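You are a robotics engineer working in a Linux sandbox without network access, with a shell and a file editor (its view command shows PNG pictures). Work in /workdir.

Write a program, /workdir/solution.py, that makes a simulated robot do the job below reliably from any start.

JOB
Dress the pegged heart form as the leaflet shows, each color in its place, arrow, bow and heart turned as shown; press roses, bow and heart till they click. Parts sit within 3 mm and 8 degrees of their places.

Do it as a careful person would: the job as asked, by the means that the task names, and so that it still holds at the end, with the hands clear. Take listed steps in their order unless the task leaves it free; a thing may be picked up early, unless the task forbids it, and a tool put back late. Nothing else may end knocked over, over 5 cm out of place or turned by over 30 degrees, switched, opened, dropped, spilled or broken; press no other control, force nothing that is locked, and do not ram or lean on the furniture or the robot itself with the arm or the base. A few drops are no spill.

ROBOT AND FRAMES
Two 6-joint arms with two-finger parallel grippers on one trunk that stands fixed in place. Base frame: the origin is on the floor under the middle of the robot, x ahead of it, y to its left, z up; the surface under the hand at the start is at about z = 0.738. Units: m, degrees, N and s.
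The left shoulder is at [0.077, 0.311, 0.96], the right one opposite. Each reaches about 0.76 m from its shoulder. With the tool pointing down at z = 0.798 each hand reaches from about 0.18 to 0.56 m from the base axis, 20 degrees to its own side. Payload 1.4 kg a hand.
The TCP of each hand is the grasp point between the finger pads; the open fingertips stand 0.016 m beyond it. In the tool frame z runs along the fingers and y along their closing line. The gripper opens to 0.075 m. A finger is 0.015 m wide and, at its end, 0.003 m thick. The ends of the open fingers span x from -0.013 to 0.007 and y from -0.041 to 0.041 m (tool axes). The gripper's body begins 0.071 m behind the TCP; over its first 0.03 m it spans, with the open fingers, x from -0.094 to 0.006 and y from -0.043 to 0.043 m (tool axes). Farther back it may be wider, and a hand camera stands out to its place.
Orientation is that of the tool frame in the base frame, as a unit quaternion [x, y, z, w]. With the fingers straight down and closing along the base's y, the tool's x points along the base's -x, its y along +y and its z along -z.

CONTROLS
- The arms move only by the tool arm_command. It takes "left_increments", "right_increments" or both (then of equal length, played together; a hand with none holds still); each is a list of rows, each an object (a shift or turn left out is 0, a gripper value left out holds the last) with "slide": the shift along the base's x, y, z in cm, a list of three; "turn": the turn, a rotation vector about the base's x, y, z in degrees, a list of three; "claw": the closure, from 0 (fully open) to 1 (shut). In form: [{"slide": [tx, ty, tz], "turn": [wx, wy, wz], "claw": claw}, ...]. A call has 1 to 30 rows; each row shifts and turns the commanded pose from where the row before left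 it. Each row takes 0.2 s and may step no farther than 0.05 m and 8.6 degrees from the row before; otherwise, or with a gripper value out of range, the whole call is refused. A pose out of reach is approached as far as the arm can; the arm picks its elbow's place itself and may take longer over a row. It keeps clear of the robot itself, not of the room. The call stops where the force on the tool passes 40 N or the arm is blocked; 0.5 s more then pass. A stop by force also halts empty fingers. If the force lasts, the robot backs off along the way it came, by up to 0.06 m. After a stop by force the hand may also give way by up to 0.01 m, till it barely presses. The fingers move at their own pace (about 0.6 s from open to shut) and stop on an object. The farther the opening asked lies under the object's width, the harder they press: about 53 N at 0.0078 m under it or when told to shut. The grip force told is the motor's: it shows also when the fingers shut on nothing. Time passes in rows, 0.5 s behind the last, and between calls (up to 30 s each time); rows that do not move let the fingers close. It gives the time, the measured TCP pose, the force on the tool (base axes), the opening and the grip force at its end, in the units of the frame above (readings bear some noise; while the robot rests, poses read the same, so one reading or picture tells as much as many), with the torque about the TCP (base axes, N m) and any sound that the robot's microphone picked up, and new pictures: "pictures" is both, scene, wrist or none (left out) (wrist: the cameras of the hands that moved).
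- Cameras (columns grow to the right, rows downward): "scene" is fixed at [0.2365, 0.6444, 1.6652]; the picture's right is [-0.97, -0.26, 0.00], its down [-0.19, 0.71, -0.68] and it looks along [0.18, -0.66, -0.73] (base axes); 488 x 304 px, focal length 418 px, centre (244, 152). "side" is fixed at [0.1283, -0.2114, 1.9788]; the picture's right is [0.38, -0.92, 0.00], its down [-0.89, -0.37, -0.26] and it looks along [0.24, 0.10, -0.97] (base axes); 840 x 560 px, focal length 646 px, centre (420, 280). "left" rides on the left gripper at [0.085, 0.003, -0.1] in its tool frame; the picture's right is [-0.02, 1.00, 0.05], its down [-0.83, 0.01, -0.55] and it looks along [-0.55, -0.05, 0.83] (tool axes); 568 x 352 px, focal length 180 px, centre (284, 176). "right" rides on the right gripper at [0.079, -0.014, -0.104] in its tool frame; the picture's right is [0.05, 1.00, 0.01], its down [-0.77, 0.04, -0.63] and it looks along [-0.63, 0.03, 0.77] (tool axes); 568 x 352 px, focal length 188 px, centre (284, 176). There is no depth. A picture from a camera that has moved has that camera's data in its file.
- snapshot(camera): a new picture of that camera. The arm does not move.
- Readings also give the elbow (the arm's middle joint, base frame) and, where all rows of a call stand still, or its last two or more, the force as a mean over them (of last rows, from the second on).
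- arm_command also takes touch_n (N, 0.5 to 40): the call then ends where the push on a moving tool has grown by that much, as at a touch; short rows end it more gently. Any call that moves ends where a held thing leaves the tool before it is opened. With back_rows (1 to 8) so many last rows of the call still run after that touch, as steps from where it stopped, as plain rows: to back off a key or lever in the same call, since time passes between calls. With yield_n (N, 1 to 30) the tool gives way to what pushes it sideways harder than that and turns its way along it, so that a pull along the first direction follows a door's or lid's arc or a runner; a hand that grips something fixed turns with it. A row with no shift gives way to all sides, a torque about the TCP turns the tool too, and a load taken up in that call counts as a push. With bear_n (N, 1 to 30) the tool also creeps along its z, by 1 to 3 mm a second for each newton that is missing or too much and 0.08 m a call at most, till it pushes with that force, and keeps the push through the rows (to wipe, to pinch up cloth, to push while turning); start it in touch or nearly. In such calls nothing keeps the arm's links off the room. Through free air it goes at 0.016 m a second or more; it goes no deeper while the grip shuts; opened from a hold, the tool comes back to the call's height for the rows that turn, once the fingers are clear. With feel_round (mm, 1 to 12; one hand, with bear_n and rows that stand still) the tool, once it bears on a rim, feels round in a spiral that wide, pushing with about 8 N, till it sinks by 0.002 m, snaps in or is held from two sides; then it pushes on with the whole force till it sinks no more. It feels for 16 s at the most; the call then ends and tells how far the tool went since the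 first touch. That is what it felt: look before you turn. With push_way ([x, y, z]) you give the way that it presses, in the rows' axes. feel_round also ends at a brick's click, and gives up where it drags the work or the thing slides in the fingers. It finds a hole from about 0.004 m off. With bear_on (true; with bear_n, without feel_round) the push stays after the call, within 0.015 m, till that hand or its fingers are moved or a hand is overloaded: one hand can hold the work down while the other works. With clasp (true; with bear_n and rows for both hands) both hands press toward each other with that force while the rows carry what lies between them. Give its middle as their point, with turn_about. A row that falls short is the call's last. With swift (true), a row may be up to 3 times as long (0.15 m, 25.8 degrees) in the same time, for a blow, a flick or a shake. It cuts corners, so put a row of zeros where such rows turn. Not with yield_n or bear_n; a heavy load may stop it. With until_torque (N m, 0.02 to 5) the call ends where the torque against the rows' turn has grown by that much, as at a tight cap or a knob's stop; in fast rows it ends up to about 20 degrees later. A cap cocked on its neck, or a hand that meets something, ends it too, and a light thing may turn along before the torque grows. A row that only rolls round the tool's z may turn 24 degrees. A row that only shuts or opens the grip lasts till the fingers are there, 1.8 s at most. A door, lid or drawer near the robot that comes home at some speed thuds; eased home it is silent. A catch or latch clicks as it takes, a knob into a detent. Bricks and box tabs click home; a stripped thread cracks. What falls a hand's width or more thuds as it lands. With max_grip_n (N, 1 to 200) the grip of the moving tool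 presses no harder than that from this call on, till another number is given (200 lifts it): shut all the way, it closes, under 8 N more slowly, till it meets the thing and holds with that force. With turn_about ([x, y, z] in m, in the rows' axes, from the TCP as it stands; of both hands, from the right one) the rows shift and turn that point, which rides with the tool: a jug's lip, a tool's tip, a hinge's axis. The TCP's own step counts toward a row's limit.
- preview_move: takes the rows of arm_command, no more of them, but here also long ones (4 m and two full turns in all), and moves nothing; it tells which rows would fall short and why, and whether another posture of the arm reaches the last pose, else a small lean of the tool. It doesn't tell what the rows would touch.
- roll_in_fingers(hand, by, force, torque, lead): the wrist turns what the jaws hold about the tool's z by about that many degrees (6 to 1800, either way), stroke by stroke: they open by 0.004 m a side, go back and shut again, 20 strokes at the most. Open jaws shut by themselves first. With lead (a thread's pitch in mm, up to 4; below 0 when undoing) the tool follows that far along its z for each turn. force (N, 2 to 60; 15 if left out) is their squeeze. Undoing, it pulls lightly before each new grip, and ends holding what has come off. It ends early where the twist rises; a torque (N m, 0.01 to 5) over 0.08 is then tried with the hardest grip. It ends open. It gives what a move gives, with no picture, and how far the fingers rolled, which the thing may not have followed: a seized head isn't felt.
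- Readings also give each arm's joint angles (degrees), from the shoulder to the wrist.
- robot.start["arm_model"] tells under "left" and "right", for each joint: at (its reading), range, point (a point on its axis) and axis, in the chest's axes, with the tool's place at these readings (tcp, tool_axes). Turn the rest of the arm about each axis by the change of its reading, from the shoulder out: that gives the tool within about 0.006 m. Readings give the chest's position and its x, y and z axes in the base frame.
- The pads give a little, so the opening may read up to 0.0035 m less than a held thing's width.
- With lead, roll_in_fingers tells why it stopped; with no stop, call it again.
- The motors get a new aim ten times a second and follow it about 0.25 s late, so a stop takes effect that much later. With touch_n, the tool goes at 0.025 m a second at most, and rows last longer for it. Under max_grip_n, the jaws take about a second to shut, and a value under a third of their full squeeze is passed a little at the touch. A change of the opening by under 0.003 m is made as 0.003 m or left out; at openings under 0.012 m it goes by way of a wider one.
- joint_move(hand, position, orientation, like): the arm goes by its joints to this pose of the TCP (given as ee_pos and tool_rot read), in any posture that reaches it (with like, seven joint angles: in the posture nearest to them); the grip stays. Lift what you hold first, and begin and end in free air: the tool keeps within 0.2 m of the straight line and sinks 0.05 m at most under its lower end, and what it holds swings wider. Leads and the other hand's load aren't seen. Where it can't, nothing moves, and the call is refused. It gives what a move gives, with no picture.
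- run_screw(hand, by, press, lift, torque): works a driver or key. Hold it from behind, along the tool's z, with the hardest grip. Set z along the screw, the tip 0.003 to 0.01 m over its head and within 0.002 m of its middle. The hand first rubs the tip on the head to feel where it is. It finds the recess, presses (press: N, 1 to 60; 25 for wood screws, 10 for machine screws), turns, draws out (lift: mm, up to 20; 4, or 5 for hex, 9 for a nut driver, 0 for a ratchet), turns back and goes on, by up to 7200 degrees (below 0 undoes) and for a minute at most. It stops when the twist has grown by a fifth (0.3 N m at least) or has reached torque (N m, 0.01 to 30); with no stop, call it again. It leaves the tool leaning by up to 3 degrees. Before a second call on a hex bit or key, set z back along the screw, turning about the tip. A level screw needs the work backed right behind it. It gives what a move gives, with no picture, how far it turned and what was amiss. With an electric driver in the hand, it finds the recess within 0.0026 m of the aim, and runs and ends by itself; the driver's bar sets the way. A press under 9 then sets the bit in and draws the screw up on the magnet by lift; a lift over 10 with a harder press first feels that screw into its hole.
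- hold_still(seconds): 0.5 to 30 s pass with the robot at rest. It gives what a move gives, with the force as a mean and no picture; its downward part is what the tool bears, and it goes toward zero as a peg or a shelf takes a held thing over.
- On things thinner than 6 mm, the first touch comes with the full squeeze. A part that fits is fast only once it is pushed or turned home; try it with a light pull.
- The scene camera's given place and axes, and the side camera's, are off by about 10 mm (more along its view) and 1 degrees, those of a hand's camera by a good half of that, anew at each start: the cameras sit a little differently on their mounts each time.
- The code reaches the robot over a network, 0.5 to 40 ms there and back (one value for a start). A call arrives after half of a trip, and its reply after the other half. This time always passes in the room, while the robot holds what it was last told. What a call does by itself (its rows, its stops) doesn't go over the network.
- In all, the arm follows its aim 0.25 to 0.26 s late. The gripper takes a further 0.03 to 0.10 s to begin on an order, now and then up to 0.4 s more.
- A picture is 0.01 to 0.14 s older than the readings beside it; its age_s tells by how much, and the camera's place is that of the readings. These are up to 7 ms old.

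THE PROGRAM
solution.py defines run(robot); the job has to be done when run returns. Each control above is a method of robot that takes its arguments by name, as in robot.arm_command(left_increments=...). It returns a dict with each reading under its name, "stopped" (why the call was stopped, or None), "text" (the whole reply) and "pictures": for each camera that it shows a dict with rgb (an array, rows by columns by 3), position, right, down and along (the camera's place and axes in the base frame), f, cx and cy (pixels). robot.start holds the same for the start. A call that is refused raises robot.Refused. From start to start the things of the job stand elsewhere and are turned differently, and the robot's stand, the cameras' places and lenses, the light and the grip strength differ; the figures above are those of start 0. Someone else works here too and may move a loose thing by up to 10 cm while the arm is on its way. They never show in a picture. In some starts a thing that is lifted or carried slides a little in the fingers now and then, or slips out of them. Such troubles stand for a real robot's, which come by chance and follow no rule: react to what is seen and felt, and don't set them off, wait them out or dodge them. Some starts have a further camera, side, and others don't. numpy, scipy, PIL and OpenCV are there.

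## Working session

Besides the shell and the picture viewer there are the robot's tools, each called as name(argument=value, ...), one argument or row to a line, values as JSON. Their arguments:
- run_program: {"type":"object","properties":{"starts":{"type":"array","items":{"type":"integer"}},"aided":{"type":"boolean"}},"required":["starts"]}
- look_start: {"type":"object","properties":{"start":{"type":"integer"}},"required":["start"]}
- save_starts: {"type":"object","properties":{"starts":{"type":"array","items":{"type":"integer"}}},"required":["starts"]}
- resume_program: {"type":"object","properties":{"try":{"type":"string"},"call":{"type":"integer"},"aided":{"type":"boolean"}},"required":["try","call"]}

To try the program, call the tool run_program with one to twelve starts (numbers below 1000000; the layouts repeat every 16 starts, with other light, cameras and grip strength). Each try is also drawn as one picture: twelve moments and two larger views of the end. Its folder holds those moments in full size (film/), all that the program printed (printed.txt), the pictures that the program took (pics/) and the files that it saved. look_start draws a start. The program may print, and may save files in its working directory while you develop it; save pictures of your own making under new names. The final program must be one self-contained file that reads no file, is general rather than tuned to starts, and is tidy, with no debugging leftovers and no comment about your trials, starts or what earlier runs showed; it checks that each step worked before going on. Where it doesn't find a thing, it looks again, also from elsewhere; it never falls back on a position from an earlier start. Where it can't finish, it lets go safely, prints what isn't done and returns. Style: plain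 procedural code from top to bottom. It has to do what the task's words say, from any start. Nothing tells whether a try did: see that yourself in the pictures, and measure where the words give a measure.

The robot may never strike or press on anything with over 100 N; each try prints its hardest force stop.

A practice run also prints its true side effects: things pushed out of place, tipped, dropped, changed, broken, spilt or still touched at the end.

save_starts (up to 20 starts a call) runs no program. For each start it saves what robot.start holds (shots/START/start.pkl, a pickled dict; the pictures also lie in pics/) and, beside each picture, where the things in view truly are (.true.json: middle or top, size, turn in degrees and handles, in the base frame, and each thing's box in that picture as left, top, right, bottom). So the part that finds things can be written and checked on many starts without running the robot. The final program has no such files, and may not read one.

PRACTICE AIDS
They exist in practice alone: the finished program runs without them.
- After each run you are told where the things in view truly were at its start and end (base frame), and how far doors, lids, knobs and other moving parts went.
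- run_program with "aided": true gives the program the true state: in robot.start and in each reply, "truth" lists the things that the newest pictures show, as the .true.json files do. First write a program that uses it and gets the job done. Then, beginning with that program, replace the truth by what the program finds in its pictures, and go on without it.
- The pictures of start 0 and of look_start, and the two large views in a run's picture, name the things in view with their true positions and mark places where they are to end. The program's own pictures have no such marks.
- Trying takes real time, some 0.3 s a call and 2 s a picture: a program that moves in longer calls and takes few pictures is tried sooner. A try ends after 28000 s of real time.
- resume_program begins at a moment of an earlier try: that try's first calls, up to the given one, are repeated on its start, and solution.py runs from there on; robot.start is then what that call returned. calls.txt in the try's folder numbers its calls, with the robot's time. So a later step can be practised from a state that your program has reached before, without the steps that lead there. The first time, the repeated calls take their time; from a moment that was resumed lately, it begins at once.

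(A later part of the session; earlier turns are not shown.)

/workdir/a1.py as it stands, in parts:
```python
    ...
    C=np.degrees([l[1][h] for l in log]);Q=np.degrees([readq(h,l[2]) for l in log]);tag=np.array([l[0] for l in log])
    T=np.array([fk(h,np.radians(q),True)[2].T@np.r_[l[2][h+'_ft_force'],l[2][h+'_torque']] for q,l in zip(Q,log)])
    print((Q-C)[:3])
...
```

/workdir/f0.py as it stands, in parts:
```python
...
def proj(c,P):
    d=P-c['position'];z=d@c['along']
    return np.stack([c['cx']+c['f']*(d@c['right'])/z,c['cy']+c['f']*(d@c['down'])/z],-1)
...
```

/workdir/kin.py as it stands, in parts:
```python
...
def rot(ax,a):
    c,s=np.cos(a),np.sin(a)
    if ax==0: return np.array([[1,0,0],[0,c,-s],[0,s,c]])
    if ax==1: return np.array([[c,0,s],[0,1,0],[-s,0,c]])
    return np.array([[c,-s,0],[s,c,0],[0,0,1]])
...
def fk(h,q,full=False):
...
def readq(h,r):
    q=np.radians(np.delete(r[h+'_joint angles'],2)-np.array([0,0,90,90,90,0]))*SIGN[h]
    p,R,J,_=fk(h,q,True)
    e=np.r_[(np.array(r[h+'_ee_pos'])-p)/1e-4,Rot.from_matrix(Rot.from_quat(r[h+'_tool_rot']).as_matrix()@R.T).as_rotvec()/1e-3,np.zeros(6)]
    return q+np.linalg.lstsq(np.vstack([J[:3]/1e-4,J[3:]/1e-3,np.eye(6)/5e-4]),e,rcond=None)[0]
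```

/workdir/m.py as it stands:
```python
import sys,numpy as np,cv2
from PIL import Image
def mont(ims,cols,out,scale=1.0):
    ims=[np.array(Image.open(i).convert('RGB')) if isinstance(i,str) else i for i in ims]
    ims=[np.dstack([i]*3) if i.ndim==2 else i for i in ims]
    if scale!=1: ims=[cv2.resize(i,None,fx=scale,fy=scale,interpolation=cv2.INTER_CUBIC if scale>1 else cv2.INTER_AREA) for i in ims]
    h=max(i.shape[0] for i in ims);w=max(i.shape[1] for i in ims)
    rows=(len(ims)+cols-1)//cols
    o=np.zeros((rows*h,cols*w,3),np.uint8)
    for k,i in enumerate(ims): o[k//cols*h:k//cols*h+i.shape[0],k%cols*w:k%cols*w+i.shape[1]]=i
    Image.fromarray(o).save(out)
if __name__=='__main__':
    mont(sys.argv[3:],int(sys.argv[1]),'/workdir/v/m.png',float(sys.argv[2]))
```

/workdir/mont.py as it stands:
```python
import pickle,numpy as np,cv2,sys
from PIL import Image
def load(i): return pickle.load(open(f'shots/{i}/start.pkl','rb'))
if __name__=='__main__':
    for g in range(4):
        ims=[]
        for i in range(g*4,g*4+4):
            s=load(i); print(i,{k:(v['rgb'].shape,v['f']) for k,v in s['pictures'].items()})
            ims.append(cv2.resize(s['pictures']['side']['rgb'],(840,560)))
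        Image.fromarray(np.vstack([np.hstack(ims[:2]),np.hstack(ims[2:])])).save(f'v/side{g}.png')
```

run_program(
  starts=[0,3,6,13],
  aided=true,
)

```text
start 0: the program ran to its end; ended at 238 s after 100 calls; force stops 0; side effects: none; picture: runs/005_start0/film.png
truly, at the start (base frame, m): pegged heart form middle [0.439, -0.225, 0.761], turned -104.0 degrees; cupid arrow middle [0.414, -0.603, 0.757], turned -45.0 degrees; pop-on rose middle [0.673, 0.02, 0.757], turned -16.0 degrees; pop-on rose middle [0.517, 0.12, 0.765], turned 49.0 degrees; pop-on rose middle [0.466, 0.075, 0.765], turned -39.0 degrees; pop-on rose middle [0.307, -0.019, 0.765], turned 101.0 degrees; pop-on rose middle [0.58, 0.139, 0.765], turned 92.0 degrees; pop-on rose middle [0.509, 0.004, 0.765], turned 112.0 degrees; pop-on rose middle [0.447, 0.154, 0.765], turned -172.0 degrees; pop-on rose middle [0.367, 0.056, 0.765], turned -142.0 degrees; pop-on rose middle [0.469, 0.23, 0.757], turned -117.0 degrees; pop-on rose middle [0.568, -0.017, 0.765], turned -125.0 degrees; pop-on rose middle [0.376, 0.142, 0.765], turned -144.0 degrees; ribbon bow middle [0.468, -0.448, 0.755], turned -119.0 degrees; pop-on heart middle [0.368, -0.436, 0.754], turned 29.0 degrees; wreath project board middle [0.436, -0.214, 0.743], turned -99.0 degrees
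truly, at the end (base frame, m): pegged heart form middle [0.439, -0.225, 0.761], turned -104.0 degrees; cupid arrow middle [0.414, -0.603, 0.757], turned -45.0 degrees; pop-on rose middle [0.673, 0.02, 0.757], turned -16.0 degrees; pop-on rose middle [0.517, 0.12, 0.765], turned 49.0 degrees; pop-on rose middle [0.466, 0.075, 0.765], turned -39.0 degrees; pop-on rose middle [0.307, -0.019, 0.765], turned 101.0 degrees; pop-on rose middle [0.58, 0.139, 0.765], turned 92.0 degrees; pop-on rose middle [0.509, 0.004, 0.765], turned 112.0 degrees; pop-on rose middle [0.447, 0.154, 0.765], turned -172.0 degrees; pop-on rose middle [0.367, 0.056, 0.765], turned -142.0 degrees; pop-on rose middle [0.469, 0.23, 0.757], turned -117.0 degrees; pop-on rose middle [0.568, -0.017, 0.765], turned -125.0 degrees; pop-on rose middle [0.376, 0.142, 0.765], turned -144.0 degrees; ribbon bow middle [0.468, -0.448, 0.755], turned -119.0 degrees; pop-on heart middle [0.368, -0.436, 0.754], turned 29.0 degrees; wreath project board middle [0.436, -0.214, 0.743], turned -99.0 degrees
form None [ 0.1 -1.7  2.4  0.1  0.5  0.7]
form None [ 0.  -1.9  2.6 -1.6  0.6  1. ]
0.799999999999983 [-0.2 -0.5 -0.8 -1.5 -1.6 -1.6]

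start 3: the program ran to its end; ended at 246 s after 101 calls; force stops 0; side effects: none; picture: runs/005_start3/film.png
truly, at the start (base frame, m): pegged heart form middle [0.357, -0.09, 0.764], turned -89.0 degrees; cupid arrow middle [0.283, -0.518, 0.758], turned -34.0 degrees; pop-on rose middle [0.542, 0.273, 0.759], turned -34.0 degrees; pop-on rose middle [0.296, 0.097, 0.768], turned -109.0 degrees; pop-on rose middle [0.296, 0.262, 0.768], turned 160.0 degrees; pop-on rose middle [0.448, 0.167, 0.768], turned -53.0 degrees; pop-on rose middle [0.591, 0.115, 0.759], turned 24.0 degrees; pop-on rose middle [0.465, 0.242, 0.768], turned -117.0 degrees; pop-on rose middle [0.252, 0.171, 0.768], turned -140.0 degrees; pop-on rose middle [0.529, 0.168, 0.768], turned -142.0 degrees; pop-on rose middle [0.387, 0.153, 0.768], turned -63.0 degrees; pop-on rose middle [0.403, 0.36, 0.759], turned 5.0 degrees; pop-on rose middle [0.36, 0.102, 0.768], turned -15.0 degrees; ribbon bow middle [0.365, -0.347, 0.757], turned -123.0 degrees; pop-on heart middle [0.217, -0.338, 0.757], turned 79.0 degrees; wreath project board middle [0.35, -0.109, 0.745], turned -103.0 degrees
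truly, at the end (base frame, m): pegged heart form middle [0.357, -0.09, 0.764], turned -89.0 degrees; cupid arrow middle [0.283, -0.518, 0.758], turned -34.0 degrees; pop-on rose middle [0.542, 0.273, 0.759], turned -34.0 degrees; pop-on rose middle [0.296, 0.097, 0.768], turned -109.0 degrees; pop-on rose middle [0.296, 0.262, 0.768], turned 160.0 degrees; pop-on rose middle [0.448, 0.167, 0.768], turned -53.0 degrees; pop-on rose middle [0.591, 0.115, 0.759], turned 24.0 degrees; pop-on rose middle [0.465, 0.242, 0.768], turned -117.0 degrees; pop-on rose middle [0.333, 0.219, 0.768], turned -140.0 degrees; pop-on rose middle [0.529, 0.168, 0.768], turned -142.0 degrees; pop-on rose middle [0.387, 0.153, 0.768], turned -63.0 degrees; pop-on rose middle [0.403, 0.36, 0.759], turned 5.0 degrees; pop-on rose middle [0.36, 0.102, 0.768], turned -15.0 degrees; ribbon bow middle [0.365, -0.347, 0.757], turned -123.0 degrees; pop-on heart middle [0.217, -0.338, 0.757], turned 79.0 degrees; wreath project board middle [0.35, -0.109, 0.745], turned -103.0 degrees
form None [-0.3 -1.7  2.5 -1.5  0.9  0.7]
form None [ 0.3 -2.   2.4 -1.3 -0.5 -0.5]
heart None [-26.8  -7.2  -1.    7.3   4.8 -76.4]
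heart None [ -6.5   4.2 -11.1  14.   16.5  39.3]
heart None [11.5 -8.8  4.2 -3.  -9.  21.6]
arrow None [  6.7  -4.4   5.7  -5.7 -10.4  28.3]
arrow None [  7.3  -1.7   2.3  -4.3 -10.5  27.8]
arrow None [  6.6  -1.5   7.1 -10.5 -10.3  28.9]
arrow None [  2.  -15.5  19.5 -16.   -0.9  30.5]
arrow None [  4.8  -9.1  10.4 -10.3  -6.6  29.2]
park None [  2.6 -14.2  12.2 -10.1  -1.9  30.5]
1.0 [-0.5 -0.6  1.4 -2.6 -1.2  3.7]

start 6: the program ran to its end; ended at 232 s after 100 calls; force stops 0; side effects: none; picture: runs/005_start6/film.png
truly, at the start (base frame, m): pegged heart form middle [0.503, -0.092, 0.757], turned -75.0 degrees; cupid arrow middle [0.619, -0.456, 0.752], turned 53.0 degrees; pop-on rose middle [0.467, 0.15, 0.761], turned -2.0 degrees; pop-on rose middle [0.522, 0.286, 0.761], turned -122.0 degrees; pop-on rose middle [0.504, 0.335, 0.753], turned 4.0 degrees; pop-on rose middle [0.62, 0.196, 0.753], turned 35.0 degrees; pop-on rose middle [0.377, 0.213, 0.761], turned 85.0 degrees; pop-on rose middle [0.545, 0.193, 0.761], turned -83.0 degrees; pop-on rose middle [0.279, 0.147, 0.761], turned 130.0 degrees; pop-on rose middle [0.448, 0.236, 0.761], turned -73.0 degrees; pop-on rose middle [0.549, 0.131, 0.761], turned -121.0 degrees; pop-on rose middle [0.427, 0.099, 0.761], turned 108.0 degrees; pop-on rose middle [0.252, 0.262, 0.753], turned -66.0 degrees; ribbon bow middle [0.608, -0.3, 0.75], turned -97.0 degrees; pop-on heart middle [0.406, -0.295, 0.749], turned -1.0 degrees; wreath project board middle [0.49, -0.103, 0.737], turned -77.0 degrees
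truly, at the end (base frame, m): pegged heart form middle [0.503, -0.092, 0.757], turned -75.0 degrees; cupid arrow middle [0.619, -0.456, 0.752], turned 53.0 degrees; pop-on rose middle [0.467, 0.15, 0.761], turned -2.0 degrees; pop-on rose middle [0.522, 0.286, 0.761], turned -122.0 degrees; pop-on rose middle [0.504, 0.335, 0.753], turned 4.0 degrees; pop-on rose middle [0.62, 0.196, 0.753], turned 35.0 degrees; pop-on rose middle [0.377, 0.213, 0.761], turned 85.0 degrees; pop-on rose middle [0.545, 0.193, 0.761], turned -83.0 degrees; pop-on rose middle [0.279, 0.147, 0.761], turned 130.0 degrees; pop-on rose middle [0.448, 0.236, 0.761], turned -73.0 degrees; pop-on rose middle [0.549, 0.131, 0.761], turned -121.0 degrees; pop-on rose middle [0.427, 0.099, 0.761], turned 108.0 degrees; pop-on rose middle [0.252, 0.262, 0.753], turned -66.0 degrees; ribbon bow middle [0.608, -0.3, 0.75], turned -97.0 degrees; pop-on heart middle [0.406, -0.295, 0.749], turned -1.0 degrees
form None [ 0.  -2.2  3.  -2.   0.9  0.7]
bow None [ 0.3  2.4 -1.3  0.8 -0.9 -0.9]
arrow None [-0.4  2.7 -1.4  1.4  0.7  0.7]
0.799999999999983 [-0.4 -0.8 -0.8 -1.5 -1.6 -1.7]

start 13: the program ran to its end; ended at 220 s after 103 calls; force stops 0; side effects: none; picture: runs/005_start13/film.png
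truly, at the start (base frame, m): pegged heart form middle [0.301, -0.311, 0.759], turned -119.0 degrees; cupid arrow middle [0.231, -0.739, 0.746], turned -11.0 degrees; pop-on rose middle [0.402, 0.019, 0.763], turned -25.0 degrees; pop-on rose middle [0.455, -0.153, 0.763], turned -161.0 degrees; pop-on rose middle [0.359, 0.121, 0.755], turned 106.0 degrees; pop-on rose middle [0.279, 0.038, 0.763], turned 102.0 degrees; pop-on rose middle [0.523, 0.091, 0.755], turned -87.0 degrees; pop-on rose middle [0.354, -0.13, 0.763], turned 33.0 degrees; pop-on rose middle [0.381, -0.075, 0.763], turned -85.0 degrees; pop-on rose middle [0.289, -0.095, 0.763], turned -118.0 degrees; pop-on rose middle [0.463, -0.07, 0.763], turned 53.0 degrees; pop-on rose middle [0.296, -0.025, 0.763], turned 3.0 degrees; pop-on rose middle [0.229, -0.045, 0.763], turned 2.0 degrees; ribbon bow middle [0.327, -0.554, 0.753], turned -121.0 degrees; pop-on heart middle [0.139, -0.563, 0.752], turned 116.0 degrees; wreath project board middle [0.303, -0.326, 0.74], turned -101.0 degrees
truly, at the end (base frame, m): pegged heart form middle [0.301, -0.311, 0.759], turned -119.0 degrees; cupid arrow middle [0.231, -0.739, 0.746], turned -11.0 degrees; pop-on rose middle [0.402, 0.02, 0.763], turned -25.0 degrees; pop-on rose middle [0.455, -0.153, 0.763], turned -161.0 degrees; pop-on rose middle [0.359, 0.121, 0.755], turned 106.0 degrees; pop-on rose middle [0.279, 0.038, 0.763], turned 102.0 degrees; pop-on rose middle [0.523, 0.091, 0.755], turned -87.0 degrees; pop-on rose middle [0.354, -0.13, 0.763], turned 33.0 degrees; pop-on rose middle [0.37, -0.011, 0.767], turned 87.0 degrees; pop-on rose middle [0.289, -0.095, 0.763], turned -118.0 degrees; pop-on rose middle [0.463, -0.07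, 0.763], turned 53.0 degrees; pop-on rose middle [0.296, -0.025, 0.763], turned 3.0 degrees; pop-on rose middle [0.229, -0.045, 0.763], turned 2.0 degrees; ribbon bow middle [0.327, -0.554, 0.753], turned -121.0 degrees; pop-on heart middle [0.139, -0.563, 0.752], turned 116.0 degrees; wreath project board middle [0.303, -0.326, 0.74], turned -101.0 degrees
form None [ 0.4 -1.7  2.3 -1.2  0.7  0.4]
form None [ 0.4 -2.2  2.5 -1.6  0.7  0.7]
form None [-0.1 -2.2  3.1 -1.8 -0.7 -0.3]
form None [16.6 -9.   7.3 -2.1 30.7 87.1]
form None [13.  -1.2  5.2  2.2 30.1 89.6]
form None [ 18.   11.4 -14.   33.    0.1  78.8]
form None [11.2 -5.5  6.9  1.3 31.7 85.3]
form None [12.3  2.5 -1.2 13.9 28.4 83.2]
form None [14.   5.6 -6.1 22.1 22.1 83.4]
form None [24.9  0.7  2.4 22.1 -5.8 51.3]
form None [ 11.2 -12.2  13.9   6.5  32.6  89.8]
form None [ 42.9  -0.3  -0.4  25.6 -19.3  58.7]
form None [35.7  6.5 -2.5 27.9 -7.6 60.5]
form None [ 54.8  15.3  -8.8  25.2 -11.8  42.7]
form None [19.5 -1.2 -0.7 10.3 33.2 77.2]
form None [ 34.    0.9   3.4  27.  -13.6  52.2]
form None [ 19.7  17.6 -14.   14.2  36.2  70.9]
form None [16.2  1.9 -6.2 28.8 33.2 -6.5]
form None [16.4 -8.3  4.9 30.4 26.5 -2.1]
form None [ 11.1 -25.8  27.8  -1.7  39.6  -4.2]
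form None [ 26.4 -56.6  38.5  -8.   10.5 -10.4]
form None [ 31.1 -50.1  35.6 -17.3  -3.5 -93.3]
form None [  73.   -36.1   17.8   23.6  -31.2 -101.3]
form None [ 67.8 -47.1  22.3  22.6 -17.6 -60. ]
form None [ 33.8 -15.    2.1  -5.   24.  -38.4]
bow None [ 68.7 -75.1  32.   26.3  10.9  -8. ]
bow None [ 54.  -87.3  50.4   5.9  16.5  -0.8]
bow None [ 56.2 -85.4  42.9  17.2  17.5  -2.8]
bow None [ 54.3 -76.6  40.5  19.   22.6  -1.1]
bow None [ 66.6 -63.2  25.5  32.1  15.9  -8.7]
bow None [ 65.4 -64.4  28.   26.7  16.5  -8.1]
arrow None [ 78.  -85.5  60.6  16.1  24.8  -8. ]
arrow None [ 81.7 -86.2  58.9  22.1  13.9 -21.2]
arrow None [ 83.2 -83.9  58.3  21.6  16.8 -22.3]
arrow None [ 84.5 -81.7  51.3  30.3   9.2 -22.7]
arrow None [ 81.4 -83.9  54.3  30.2  12.8 -18. ]
park None [ 90.4   2.6 -17.6  -3.8  32.3 -36.5]
1.6999999999999886 [ 0.3 -0.8 -0.7 -1.   0.9 -1.8]
```

```bash
df -h /workdir | tail -1; du -sh /workdir/runs/*
```

```text
/dev/vda        252G  2.0G   80G   3% /
23M	/workdir/runs/003_start0
5.7M	/workdir/runs/004_start0
93M	/workdir/runs/005_start0
98M	/workdir/runs/005_start13
96M	/workdir/runs/005_start3
92M	/workdir/runs/005_start6
```

```bash
cd /workdir; cat > g0.py <<'E'
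import pickle,numpy as np,cv2
from m import mont
ims=[]
for st,h in((0,'right'),(6,'left')):
    log=pickle.load(open(f'runs/005_start{st}/log.pkl','rb'))
    for lo,hi in((.074,1),(-1,.004)):
        L=[l[3] for l in log if l[1]==h and lo<l[3][h+'_gripper_width']<hi]
        print(len(L),sorted(set(l[h+'_gripper_width'] for l in L)))
        av=np.mean([l['pictures'][h]['rgb'] for l in L],0)
        im=(255*(np.clip(av/140,0,1))**.7).astype(np.uint8)[100:,70:510]
        ims.append(im)
mont(ims,2,'v/m.png',2)
E
python3 g0.py
```

```text
42 [0.0751]
5 [0.0]
37 [0.0748, 0.075]
5 [0.0]
```

View /workdir/v/m.png

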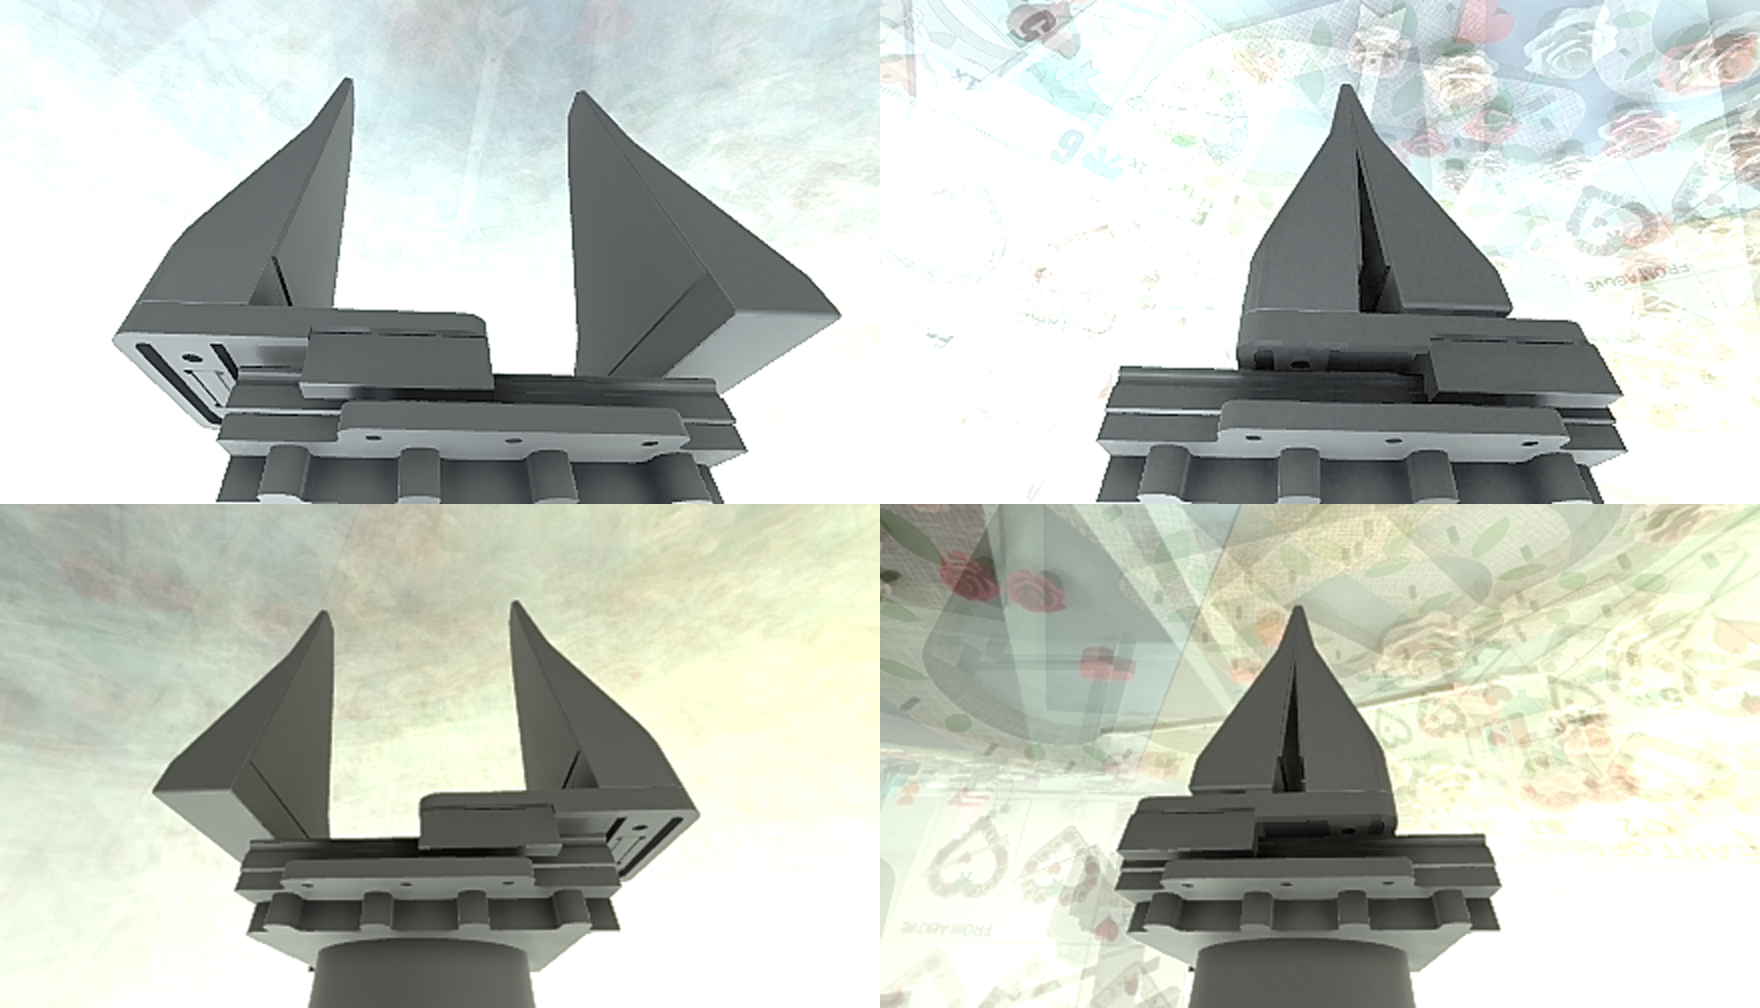

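```bash
cd /workdir; cat > vis.py <<'E'
import numpy as np,cv2,pickle
from scipy.spatial.transform import Rotation as Rot
from scipy import ndimage
def rv(w): return cv2.Rodrigues(np.asarray(w,float))[0]
def vr(R): return Rot.from_matrix(R).as_rotvec()
def frame(p,R=None):
    T=np.eye(4);T[:3,3]=p
    if R is not None:T[:3,:3]=R
    return T
def twist(x): return frame(x[:3],rv(x[3:6]))
inv=np.linalg.inv
def carry(T,P): return np.asarray(P)@T[:3,:3].T+T[:3,3]
def camT(c): return frame(c['position'],Rot.from_matrix(np.array([c['right'],c['down'],c['along']]).T).as_matrix())
def project(c,T,P):
    d=(np.asarray(P)-T[:3,3])@T[:3,:3]
    return d[...,:2]/np.maximum(d[...,2:],1e-3)*c['f']+[c['cx']-.5,c['cy']-.5]
def rays(c,T,uv):
    d=(np.asarray(uv,float)-[c['cx']-.5,c['cy']-.5])/c['f']
    return np.concatenate([d,np.ones_like(d[...,:1])],-1)@T[:3,:3].T
def on_plane(c,T,uv,z):
    d=rays(c,T,uv);return T[:3,3]+d*((z-T[2,3])/np.minimum(d[...,2:],-1e-3))
def sample(img,uv):
    uv=np.asarray(uv,np.float32)
    return cv2.remap(img,uv.reshape(len(uv),-1,2),None,cv2.INTER_LINEAR,borderMode=cv2.BORDER_REPLICATE).reshape(uv.shape[:-1]+img.shape[2:])
def edges(feat,uv,n,reach):
    t=np.arange(-reach-1.5,reach+1.6,.5)
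    v=sample(feat,uv[:,None]+t[None,:,None]*n[:,None])
    g=(v[:,:-4]+v[:,1:-3]-v[:,3:-1]-v[:,4:])/2
    k=np.argmax((g*(1-.4*(t[2:-2]/(reach+.5))**2))[:,1:-1],1)+1;i=np.arange(len(k))
    for _ in range(2): k=np.clip(k+(g[i,k+1]>g[i,k])*1-(g[i,k-1]>g[i,k])*1,1,g.shape[1]-2)
    a,b,c=g[i,k-1],g[i,k],g[i,k+1]
    return t[2:-2][k]+.5*np.clip(.5*(c-a)/np.maximum(2*b-a-c,1e-9),-1,1),b*((b>=a)&(b>=c))
E
cat > g1.py <<'E'
from vis import *
from kin import *
from mont import load
from m import mont
import os
from scipy.optimize import least_squares
np.set_printoptions(precision=1,suppress=True,linewidth=170)
cams=[]
def mount(s,h):
    p,R=fk(h,readq(h,s));return inv(frame(p,R))@camT(s['pictures'][h])
for st in(0,3,6,13):
    log=pickle.load(open(f'runs/005_start{st}/log.pkl','rb'))
    for h in('right','left'):
        G={}
        for l in log:
            if l[1]==h: G.setdefault(round(l[3][h+'_gripper_width']*500),[]).append(l[3])
        V=[(np.mean([r[h+'_gripper_width'] for r in L]),np.mean([r['pictures'][h]['rgb'].mean(2) for r in L],0).astype(np.float32)) for L in G.values() if len(L)>2]
        c={k:v for k,v in log[0][3]['pictures'][h].items() if k!='rgb'}
        cams.append(dict(h=h,c=c,T=mount(log[0][3],h),V=V,st=st))
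for i in sorted(map(int,os.listdir('shots'))):
    if i in(0,3,6,13):continue
    s=load(i)
    for h in('right','left'):
        c=s['pictures'][h];cams.append(dict(h=h,c={k:v for k,v in c.items() if k!='rgb'},T=mount(s,h),V=[(s[h+'_gripper_width'],c['rgb'].mean(2).astype(np.float32))],st=i))
pickle.dump(cams,open('gcams.pkl','wb'))
C=cams[0]
def tri(a,b,sg):
    a=np.array(a)/2+[70-.25,100-.25];b=(np.array(b)-[880,0])/2+[70-.25,100-.25]
    r=least_squares(lambda P:np.r_[project(C['c'],C['T'],P+[0,sg*.03755,0])-a,project(C['c'],C['T'],P)-b],[0,0,-.02]);return r.x*1000,r.fun
for a,b in [((348,78),(1345,85)),((310,127),(1327,138)),((172,245),(1252,258)),((130,305),(1243,315)),((112,340),(1237,355)),((486,320),(1583,328)),((273,256),(1358,264))]: print('A',*tri(a,b,-1))
for a,b in [((581,91),(1347,85)),((632,145),(1380,140)),((812,280),(1498,272)),((841,316),(1511,310)),((709,273),(1389,265))]: print('B',*tri(a,b,1))
print([[round(v[0],4) for v in c['V']] for c in cams[:8]])
E
python3 g1.py
```

```text
A [19.6  0.2  4.9] [-0.   0.3  0.  -0.3]
A [ 17.   -6.2 -19.6] [-0.1  1.2  0.1 -1.2]
A [ 17.7 -21.9 -59.8] [-0.1  1.4  0.1 -1.4]
A [ 18.6 -21.9 -71.8] [-0.   0.6  0.  -0.6]
A [ 16.9 -22.1 -77. ] [-0.1  1.9  0.1 -1.9]
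A [ 16.9  36.3 -71.4] [-0.   0.2  0.  -0.2]
A [ 19.3  -2.  -61.9] [-0.   0.1  0.  -0.1]
B [18.9  1.   5.9] [ 0.  -0.1 -0.   0.1]
B [ 15.9   8.8 -18.8] [-0.   0.3  0.  -0.3]
B [ 18.3  24.6 -62. ] [ 0.  -0.2 -0.   0.2]
B [ 18.2  24.1 -69.2] [-0.   0.3  0.  -0.3]
B [ 19.7   3.6 -62.3] [ 0.  -0.2 -0.   0.2]
[[np.float64(0.0751), np.float64(0.0), np.float64(0.0413)], [np.float64(0.0751), np.float64(0.0), np.float64(0.0416), np.float64(0.0746)], [np.float64(0.075), np.float64(0.0), np.float64(0.0414)], [np.float64(0.075), np.float64(0.0), np.float64(0.0747), np.float64(0.0414)], [np.float64(0.075), np.float64(0.0), np.float64(0.0414)], [np.float64(0.075), np.float64(0.0), np.float64(0.0748)], [np.float64(0.0749), np.float64(0.0), np.float64(0.0414)], [np.float64(0.0749), np.float64(0.0), np.float64(0.0414)]]
```

```bash
cd /workdir; cat > g2.py <<'E'
from vis import *
from m import mont
from scipy.optimize import least_squares
from scipy.sparse import lil_matrix
np.set_printoptions(precision=1,suppress=True,linewidth=170)
cams=pickle.load(open('gcams.pkl','rb'))
o=np.array([-12,0,11])
# polylines (right hand, shut), inside on the right of travel in the picture
A=np.array([[17,-22,-77],[18,-22,-60],[17.5,-20,-55],[17,-7,-21],[17,-4,-12],[19,-1,5]])+o
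A=np.vstack([A,[[6,1,16],[-13,0,8],[-70,0,-40]]])
B=np.vstack([[[-70,0,-45],[-13,0,8],[6,-1,16]],np.array([[19,1.5,5],[17,5,-12],[16,9,-20],[18,22,-57],[18,24.5,-62],[18,24,-69]])+o])
K=np.array([[17,5,-71],[17,35,-71]])+o
def on_x(uv,x):
    C=cams[0];T=C['T'].copy();T[:3,3]+=o/1000;d=rays(C['c'],T,np.array(uv)/2+[69.75,99.75]);return (T[:3,3]+d*(x/1000-T[0,3])/d[0])*1000
def on_y(uv,y):
    C=cams[0];T=C['T'].copy();T[:3,3]+=o/1000;d=rays(C['c'],T,np.array(uv)/2+[69.75,99.75]);return (T[:3,3]+d*(y/1000-T[1,3])/d[1])*1000-[0,y,0]
A[-2:]=[on_y((353,118),-37.5),on_y((334,290),-37.5)];B[:2]=[on_y((575,300),37.5),on_y((569,110),37.5)]
print(A,B)
V0=np.vstack([A,B,K]).astype(float);SG=np.r_[[-1]*9,[1]*9,-1,-1]
SEG=[(i,i+1) for i in list(range(8))+list(range(9,17))+[18]]
def pts(V,w,h):
    I=[];F=[]
    for a,b in SEG:
        if w<.03 and a in(6,7,9,10,18):continue
        if w<.06 and a in(7,18):continue
        n=int(np.clip(np.linalg.norm(V0[a]-V0[b])/3,2,8));I+=[a]*n;F+=list((np.arange(n)+.5)/n)
    I=np.array(I);F=np.array(F)[:,None];W=V/1000+np.outer(SG,[0,w/2,0])
    W=W*[1,1 if h=='right' else -1,1]
    return W[I]*(1-F)+W[I+1]*F,(W[I+1]-W[I])*(1 if h=='right' else -1)
def meas(C,V,x,reach):
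    out=[]
    for w,im in C['V']:
        P,D=pts(V,w,C['h']);T=C['T']@twist(x);uv=project(C['c'],T,P);t=project(C['c'],T,P+D*.01)-uv;t/=np.linalg.norm(t,axis=1)[:,None];n=np.c_[t[:,1],-t[:,0]]
        d,g=edges(-np.log(im+40),uv,n,reach);out.append((uv+d[:,None]*n,n,g>.15))
    return out
def res(C,V,x,M):
    return np.concatenate([((project(C['c'],C['T']@twist(x),pts(V,w,C['h'])[0])-m[0])*m[1]).sum(1)*m[2] for (w,_),m in zip(C['V'],M)])
SD=np.r_[.005,.005,.012,[.012]*3]
X=np.zeros((len(cams),6));V=V0.copy()
def fitcam(C,V,x,rs):
    for r in rs:
        M=meas(C,V,x,r);x=least_squares(lambda x:np.r_[res(C,V,x,M),.3*x/SD],x,loss='soft_l1',f_scale=max(.3,r/6),x_scale=SD).x
    return x
for i,C in enumerate(cams): X[i]=fitcam(C,V,X[i],(30,20,12,6,3))
N=8
for r in(4,3,2,2,2):
    M=[meas(C,V,X[i],r) for i,C in enumerate(cams[:N])]
    def f(z):
        V=z[:60].reshape(20,3);x=z[60:].reshape(N,6)
        return np.concatenate([np.r_[res(C,V,x[i],M[i]),.3*x[i]/SD] for i,C in enumerate(cams[:N])]+[(V-V0).ravel()*.15])
    z=least_squares(f,np.r_[V.ravel(),X[:N].ravel()],loss='soft_l1',f_scale=.3,x_scale=np.r_[[3]*60,np.tile(SD,N)],max_nfev=8);V=z.x[:60].reshape(20,3);X[:N]=z.x[60:].reshape(N,6);print(np.median(np.abs(z.fun)))
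for i,C in enumerate(cams): X[i]=fitcam(C,V,X[i],(12,6,3,2))
print([round(float(np.mean(np.abs(res(C,V,X[i],meas(C,V,X[i],3))))),2) for i,C in enumerate(cams)])
print(V);Y=X*np.r_[[1000]*3,[57.3]*3];print(Y[:8],'\n',Y.mean(0),Y.std(0),np.abs(Y).max(0))
pickle.dump((V,X),open('gfit.pkl','wb'))
ims=[]
for i,k in((0,0),(0,1),(5,0),(9,0)):
    C=cams[i];w,im=C['V'][k];im=cv2.resize(np.dstack([im]*3).astype(np.uint8),None,fx=2,fy=2,interpolation=cv2.INTER_CUBIC)
    for u in project(C['c'],C['T']@twist(X[i]),pts(V,w,C['h'])[0]): cv2.circle(im,tuple(np.int32(np.round(u*2+.5))),1,(255,0,0),-1)
    ims.append(im[240:640,200:1000])
mont(ims,2,'v/m.png')
E
time python3 g2.py
```

```text
[[  5.  -22.  -66. ]
 [  6.  -22.  -49. ]
 [  5.5 -20.  -44. ]
 [  5.   -7.  -10. ]
 [  5.   -4.   -1. ]
 [  7.   -1.   16. ]
 [  6.    1.   16. ]
 [ -9.5   0.   18.9]
 [-38.9   0.  -30.2]] [[-41.9   0.  -29.1]
 [ -1.7   0.   18.5]
 [  6.   -1.   16. ]
 [  7.    1.5  16. ]
 [  5.    5.   -1. ]
 [  4.    9.   -9. ]
 [  6.   22.  -46. ]
 [  6.   24.5 -51. ]
 [  6.   24.  -58. ]]
0.17895425315081975
0.16940306455051174
0.17128894935408007
0.17011488690564855
0.16812440804594853
[0.3, 0.28, 0.25, 0.2, 0.24, 0.09, 0.27, 0.22, 0.23, 0.25, 0.19, 0.12, 0.18, 0.18, 0.18, 0.13, 0.19, 0.11, 0.17, 0.18, 0.21, 0.23, 0.13, 0.12, 0.09, 0.11, 0.35, 0.18, 0.19, 0.16, 0.11, 0.12, 0.15, 0.08, 0.19, 0.17, 0.18, 0.12, 0.2, 0.11, 0.13, 0.15, 0.21, 0.22, 0.16, 0.13, 0.2, 0.15, 0.19, 0.11, 0.16, 0.12, 0.64, 0.11, 0.14, 0.22, 0.19, 0.1, 0.13, 0.11, 0.17, 0.17, 0.16, 0.11, 0.18, 0.1, 0.12, 0.25, 0.23, 0.13, 0.23, 0.09]
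[[  4.7 -22.6 -66. ]
 [  5.5 -22.1 -50.3]
 [  7.1 -20.1 -46.1]
 [  6.8  -5.9 -11.1]
 [  6.5  -4.4  -1. ]
 [  6.6  -1.4  15.8]
 [  4.6   0.4  18. ]
 [ -9.4   0.1  18.1]
 [-39.4   0.2 -29.9]
 [-46.7   2.3 -25.7]
 [ -7.7   0.3  18.8]
 [  4.5   0.3  18.3]
 [  6.3   1.8  15.9]
 [  6.2   4.9  -1. ]
 [  6.3   6.7 -10.5]
 [  6.5  21.8 -46.2]
 [  6.3  24.1 -51.3]
 [  6.1  24.3 -58. ]
 [  5.2   5.  -60.4]
 [  5.1  35.  -60.4]]
[[-0.6  2.6 16.  -0.6 -0.2 -0.3]
 [-1.5 -2.7 -3.9  0.4  0.3  0.2]
 [-0.6 -1.1 -2.4  0.6 -0.5 -0. ]
 [-1.8  1.2 -2.7  0.4  0.5 -0.1]
 [-2.1 -4.6  0.7 -0.2  0.1 -0.4]
 [ 3.  -2.   7.6  0.2  0.6  0.1]
 [ 0.8 -2.9 15.8 -0.  -1.   1. ]
 [-0.4 -3.2 14.8 -0.   1.6  0. ]] 
 [-0.2 -0.7  4.8  0.1 -0.1  0. ] [3.4 3.3 6.7 0.4 0.8 0.6] [11.   8.5 18.2  1.4  3.6  4.5]
real	0m22.136s
user	0m24.551s
sys	0m0.384s
```

View /workdir/v/m.png

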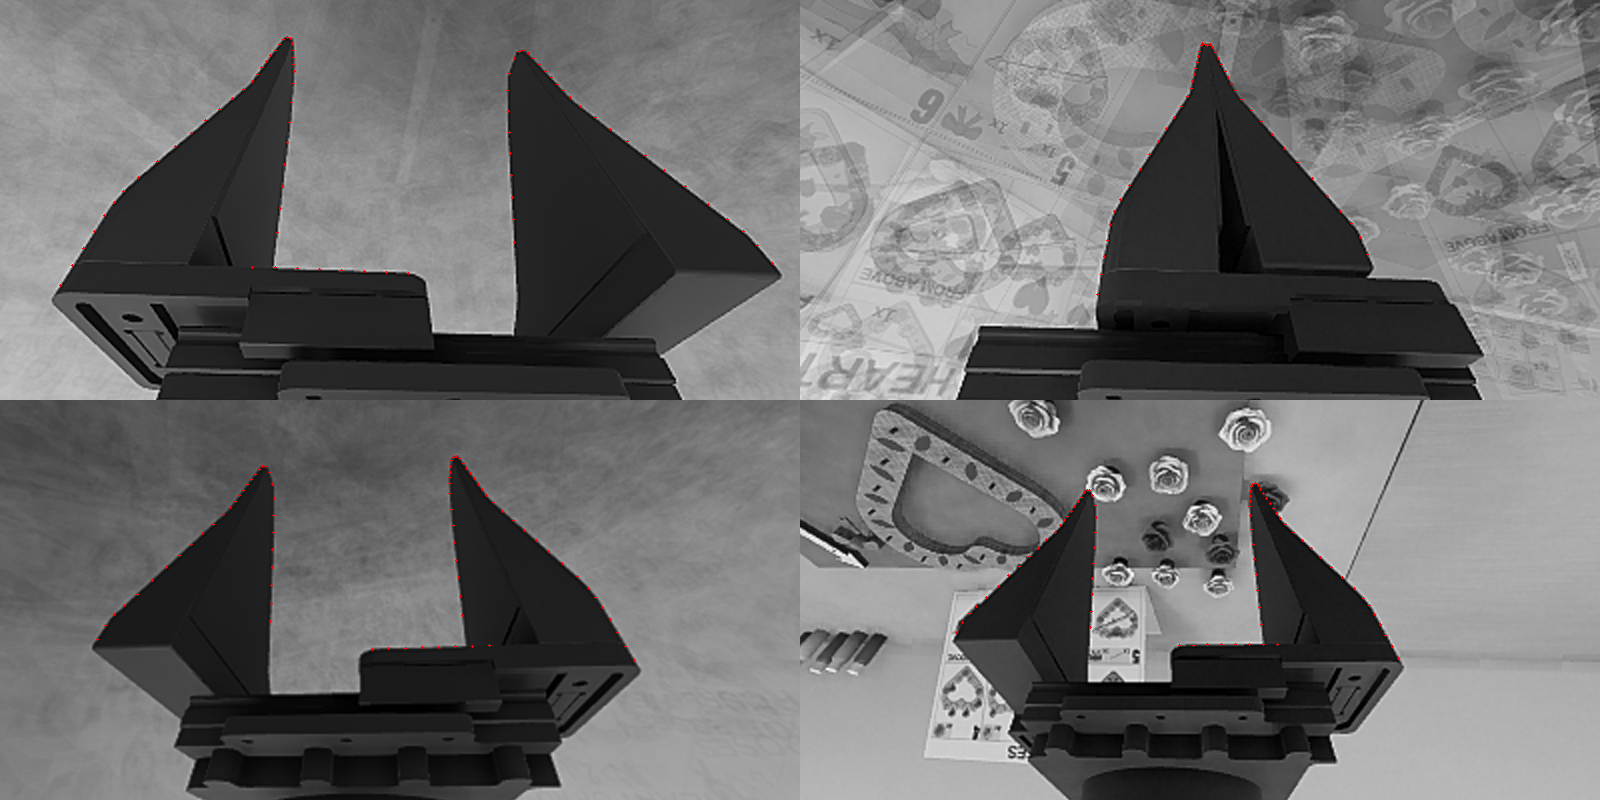

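```bash
cd /workdir; cat > f1.py <<'E'
from vis import *
from kin import *
from m import mont
from scipy.optimize import least_squares
np.set_printoptions(precision=2,suppress=True,linewidth=170)
V,GX=pickle.load(open('gfit.pkl','rb'));cams=pickle.load(open('gcams.pkl','rb'))[:8]
def gmask(c,M,h,w):
    m=np.zeros((352,568),np.uint8);f=np.array([1,1 if h=='right' else -1,1])/1000
    F=np.array([[7,0,17],[7,2,17],[-9,0,17],[-47,0,-28],[7,7,-12],[7,0,-20]]);G=np.array([[7,7,-12],[7,0,-12],[7,25,-52],[7,25,-69],[-47,0,-28],[-70,0,-62],[-70,25,-69],[7,0,-69]])
    K=np.array([[x,y,z] for x in(6,-20) for y in(-22-w*500,38-w*500) for z in(-62,-75)])
    Bd=np.array([[x,y,z] for x in(-8,-80) for y in(-52,52) for z in(-68,-110)]+[[x,y,-170] for x in(-15,-80) for y in(-32,32)])
    for P in [(Q+[0,w*500,0])*[1,s,1] for Q in(F,G) for s in(1,-1)]+[K,Bd]:
        cv2.fillConvexPoly(m,cv2.convexHull(np.int32(np.clip(project(c,M,P*f),-3000,3000))),1)
    return cv2.dilate(m,np.ones((7,7),np.uint8))
def feats(rgb):
    f=rgb.astype(np.float32);L=cv2.GaussianBlur(f.mean(2),(0,0),4)+10
    return cv2.GaussianBlur((f[...,1]-f[...,0]*.6-f[...,2]*.4)/L,(0,0),.6),cv2.GaussianBlur((f[...,0]-f[...,2])/L,(0,0),.6)
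# leaves of the right half: x y angle ; outline
L0=np.array([[447,586,-27],[527,506,-62],[607,425,-27],[657,330,-22],[644,229,43],[565,163,60],[462,167,-55]],float)
L0[:,0]=(L0[:,0]-409.5+(L0[:,1]-386)*.011)/2;L0[:,1]=(386-L0[:,1])/2+L0[:,0]*.011
Z0=np.r_[L0.ravel(),15.5,7,53,43,77.5,22.5,45]
def leaves(Z):
    L=Z[:21].reshape(7,3);return np.vstack([L,(L*[-1,1,-1])[::-1]])
def model(Z):
    L=leaves(Z);hl,hw,cx,cy,r,b,al=Z[21:28]
    t=np.array([-.75,-.45,-.15,.15,.45,.75]);P=[];N=[]
    for x,y,a in L:
        R=rot(2,np.radians(a))[:2,:2]
        for s in(1,-1):
            P.append(np.c_[t*hl,s*hw*(1-t*t)]@R.T+[x,y]);N.append(np.c_[2*hw*t/hl,s+0*t]@R.T)
    nl=14*12;al=np.radians(al)
    for s,e,ln in((1,115,.98),(-1,125,.85)):
        a=np.linspace(-al,np.radians(e),16);n=np.c_[np.cos(a),np.sin(a)];p=[cx,cy]+n*(r+s*b)
        u=np.linspace(.05,ln,14)[:,None]*(cx+r*np.cos(al))/np.sin(al)
        p=np.vstack([p,p[0]-u*[np.sin(al),np.cos(al)]]);n=np.vstack([n,n[0]+0*u])*s
        P+=[p,p*[-1,1]];N+=[n,n*[-1,1]]
    P=np.vstack(P)/1000;N=np.vstack(N);N/=np.linalg.norm(N,axis=1)[:,None]
    return np.c_[P,0*P[:,0]],np.c_[N,0*P[:,0]],np.arange(len(P))<nl
def find(c,T,mask,g):
    b=((g-cv2.blur(g,(25,25))>.07)&(g>.15)&(mask==0)).astype(np.uint8)
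    n,lab,st,ce=cv2.connectedComponentsWithStats(b,connectivity=4)
    P=on_plane(c,T,ce,.765);d=P-T[:3,3];z=d@T[:3,2];A=st[:,4]*z**3/c['f']**2/abs(d[:,2])*1e6
    k=(A>110)&(A<600)&(st[:,4]>6)&(np.linalg.norm(d,axis=1)<.6);ce=ce[k];p=P[k,0]+1j*P[k,1]
    Lm=leaves(Z0)[:,:2]/1000;m=Lm[:,0]+1j*Lm[:,1];H=[]
    for i in range(len(p)):
        for j in range(len(p)):
            if not .04<abs(p[i]-p[j])<.16: continue
            for dk in(1,2):
                s=(p[j]-p[i])/(np.roll(m,-dk)-m);q=p[i]+s[:,None]*(m[None]-m[:,None]);D=abs(q[...,None]-p)
                sc=np.exp(-(D.min(2)/.014)**2).sum(1)*(abs(np.log(abs(s)))<.3)
                for a in np.argsort(-sc)[:2]:H.append((sc[a],D[a]))
    best=(0,None)
    for sc,D in sorted(H,key=lambda x:-x[0])[:12]:
        ok=D.min(1)<.015;j=D.argmin(1)
        if ok.sum()<4:continue
        A_=np.c_[m[ok],np.ones(ok.sum())];s,t=np.linalg.lstsq(A_,p[j[ok]],rcond=None)[0]
        T0=inv(frame([t.real,t.imag,.765],rot(2,np.angle(s))))@T;x=np.zeros(6)
        for it in range(2):
            x=least_squares(lambda x:np.r_[(project(c,T0@twist(x),np.c_[Lm,np.zeros(14)][ok])-ce[j[ok]]).ravel(),x/np.r_[[.04]*3,[.1]*3]],x,loss='soft_l1').x
            D=np.linalg.norm(project(c,T0@twist(x),np.c_[Lm,np.zeros(14)])[:,None]-ce,axis=2);ok=D.min(1)<5;j=D.argmin(1)
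        sc=np.exp(-(D.min(1)/2.5)**2).sum()
        if sc>best[0]:best=(sc,T0@twist(x))
    return best
def measure(v,Z,reach):
    P,N,lf=model(Z);c,T=v['c'],v['T'];uv=project(c,T,P);t=project(c,T,P+np.cross([0,0,1],N)*1e-4)-uv;t/=np.linalg.norm(t,axis=1)[:,None];n=np.c_[-t[:,1],t[:,0]]
    d,g=edges(v['F'][0],uv,n,reach);d2,g2=edges(v['F'][1],uv,n,reach);d=np.where(lf,d,d2);g=np.where(lf,g,g2)
    ok=(g>.08)&(sample(v['mask'],uv[:,None])[:,0]==0)&(uv>4).all(1)&(uv<[563,347]).all(1)&(lf|(((T[:3,3]-P)*N).sum(1)<0))
    return uv+d[:,None]*n,n,ok
def res(v,P,x,M): return ((project(v['c'],v['T']@twist(x),P[M[2]])-M[0][M[2]])*M[1][M[2]]).sum(1)
def refine(v,Z,rs):
    P=model(Z)[0]
    for r in rs:
        M=measure(v,Z,r);z=least_squares(lambda x:res(v,P,x,M),np.zeros(6),loss='soft_l1',f_scale=.3);v['T']=v['T']@twist(z.x);v['M']=M;v['rms']=np.median(np.abs(z.fun));v['cov']=inv(z.jac.T@z.jac)*.3**2
if __name__=='__main__':
    views=[]
    for C,gx in zip(cams,GX):
        h=C['h'];log=pickle.load(open(f"runs/005_start{C['st']}/log.pkl",'rb'));Mt=frame([0,0,-.002])@C['T']@twist(gx);prev=None
        form=[t for t in log[0][3]['truth'] if 'form' in t['name']][0];n=0
        for k,l in enumerate(log):
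            if l[1]!=h:continue
            r=l[3];q=readq(h,r);dq=q-(q if prev is None else prev);prev=q;c=r['pictures'][h];T=frame(*fk(h,q))@Mt;mask=gmask(c,Mt,h,r[h+'_gripper_width']);F=feats(c['rgb'])
            if l[2] is not None and np.abs(l[2]-q).max()>.1: continue
            sc,Tf=find(c,T,mask,F[0])
            if sc>5.5:
                v=dict(st=C['st'],h=h,k=k,tag=l[0],c=c,T=Tf,q=q,dq=dq,lag=0*q if l[2] is None else l[2]-q,Mt=Mt,mask=mask,F=F,form=form,ft=np.r_[r[h+'_ft_force'],r[h+'_torque']]);refine(v,Z0,(4,2));views.append(v);n+=1
        print(C['st'],h,n)
    Z=Z0.copy()
    for it in range(5):
        Hh=np.diag(np.full(28,1e-2));b=np.zeros(28);P=model(Z)[0];dP=[model(Z+e*.01)[0] for e in np.eye(28)]
        for v in views:
            r0=res(v,P,np.zeros(6),v['M']);w=1/np.sqrt(1+(r0/.3)**2);Jz=np.array([(res(v,p,np.zeros(6),v['M'])-r0)/.01 for p in dP]).T*w[:,None];Jx=np.array([(res(v,P,e*1e-5,v['M'])-r0)/1e-5 for e in np.eye(6)]).T*w[:,None]
            Jz-=Jx@np.linalg.lstsq(Jx,Jz,rcond=None)[0];Hh+=Jz.T@Jz;b+=Jz.T@(r0*w)
        def gauge(Z):
            hl,hw,cx,cy,r,bb,al=Z[21:28];al=np.radians(al);tip=cy-r*np.sin(al)-(cx+r*np.cos(al))/np.tan(al);return np.array([cx+r+bb-154,cy+r+tip])*1000
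        Jg=np.array([(gauge(Z+e*.01)-gauge(Z))/.01 for e in np.eye(28)]).T
        Z-=np.linalg.solve(Hh+Jg.T@Jg,b+Jg.T@gauge(Z))
        for v in views: refine(v,Z,(2,))
        print(np.percentile([v['rms'] for v in views],[10,50,90,100]))
    print(Z[:21].reshape(7,3),Z[21:])
    for v in views: v.pop('F')
    pickle.dump((Z,views),open('fviews.pkl','wb'))
E
time python3 f1.py
```

```text
0 right 36
0 left 27
3 right 32
3 left 30
6 right 37
6 left 32
13 right 15
13 left 23
[0.1  0.15 0.22 0.32]
[0.09 0.14 0.21 0.33]
[0.09 0.13 0.22 0.33]
[0.08 0.13 0.22 0.34]
[0.09 0.13 0.22 0.33]
[[  20.14 -100.55  -31.34]
 [  60.31  -60.38  -59.2 ]
 [  99.85  -19.53  -29.56]
 [ 125.23   28.23  -26.46]
 [ 117.4    79.44   43.57]
 [  77.18  112.06   57.95]
 [  25.45  109.46  -52.41]] [16.5   6.97 54.87 43.36 77.12 22.01 45.03]
real	0m35.192s
user	0m34.562s
sys	0m0.946s
```

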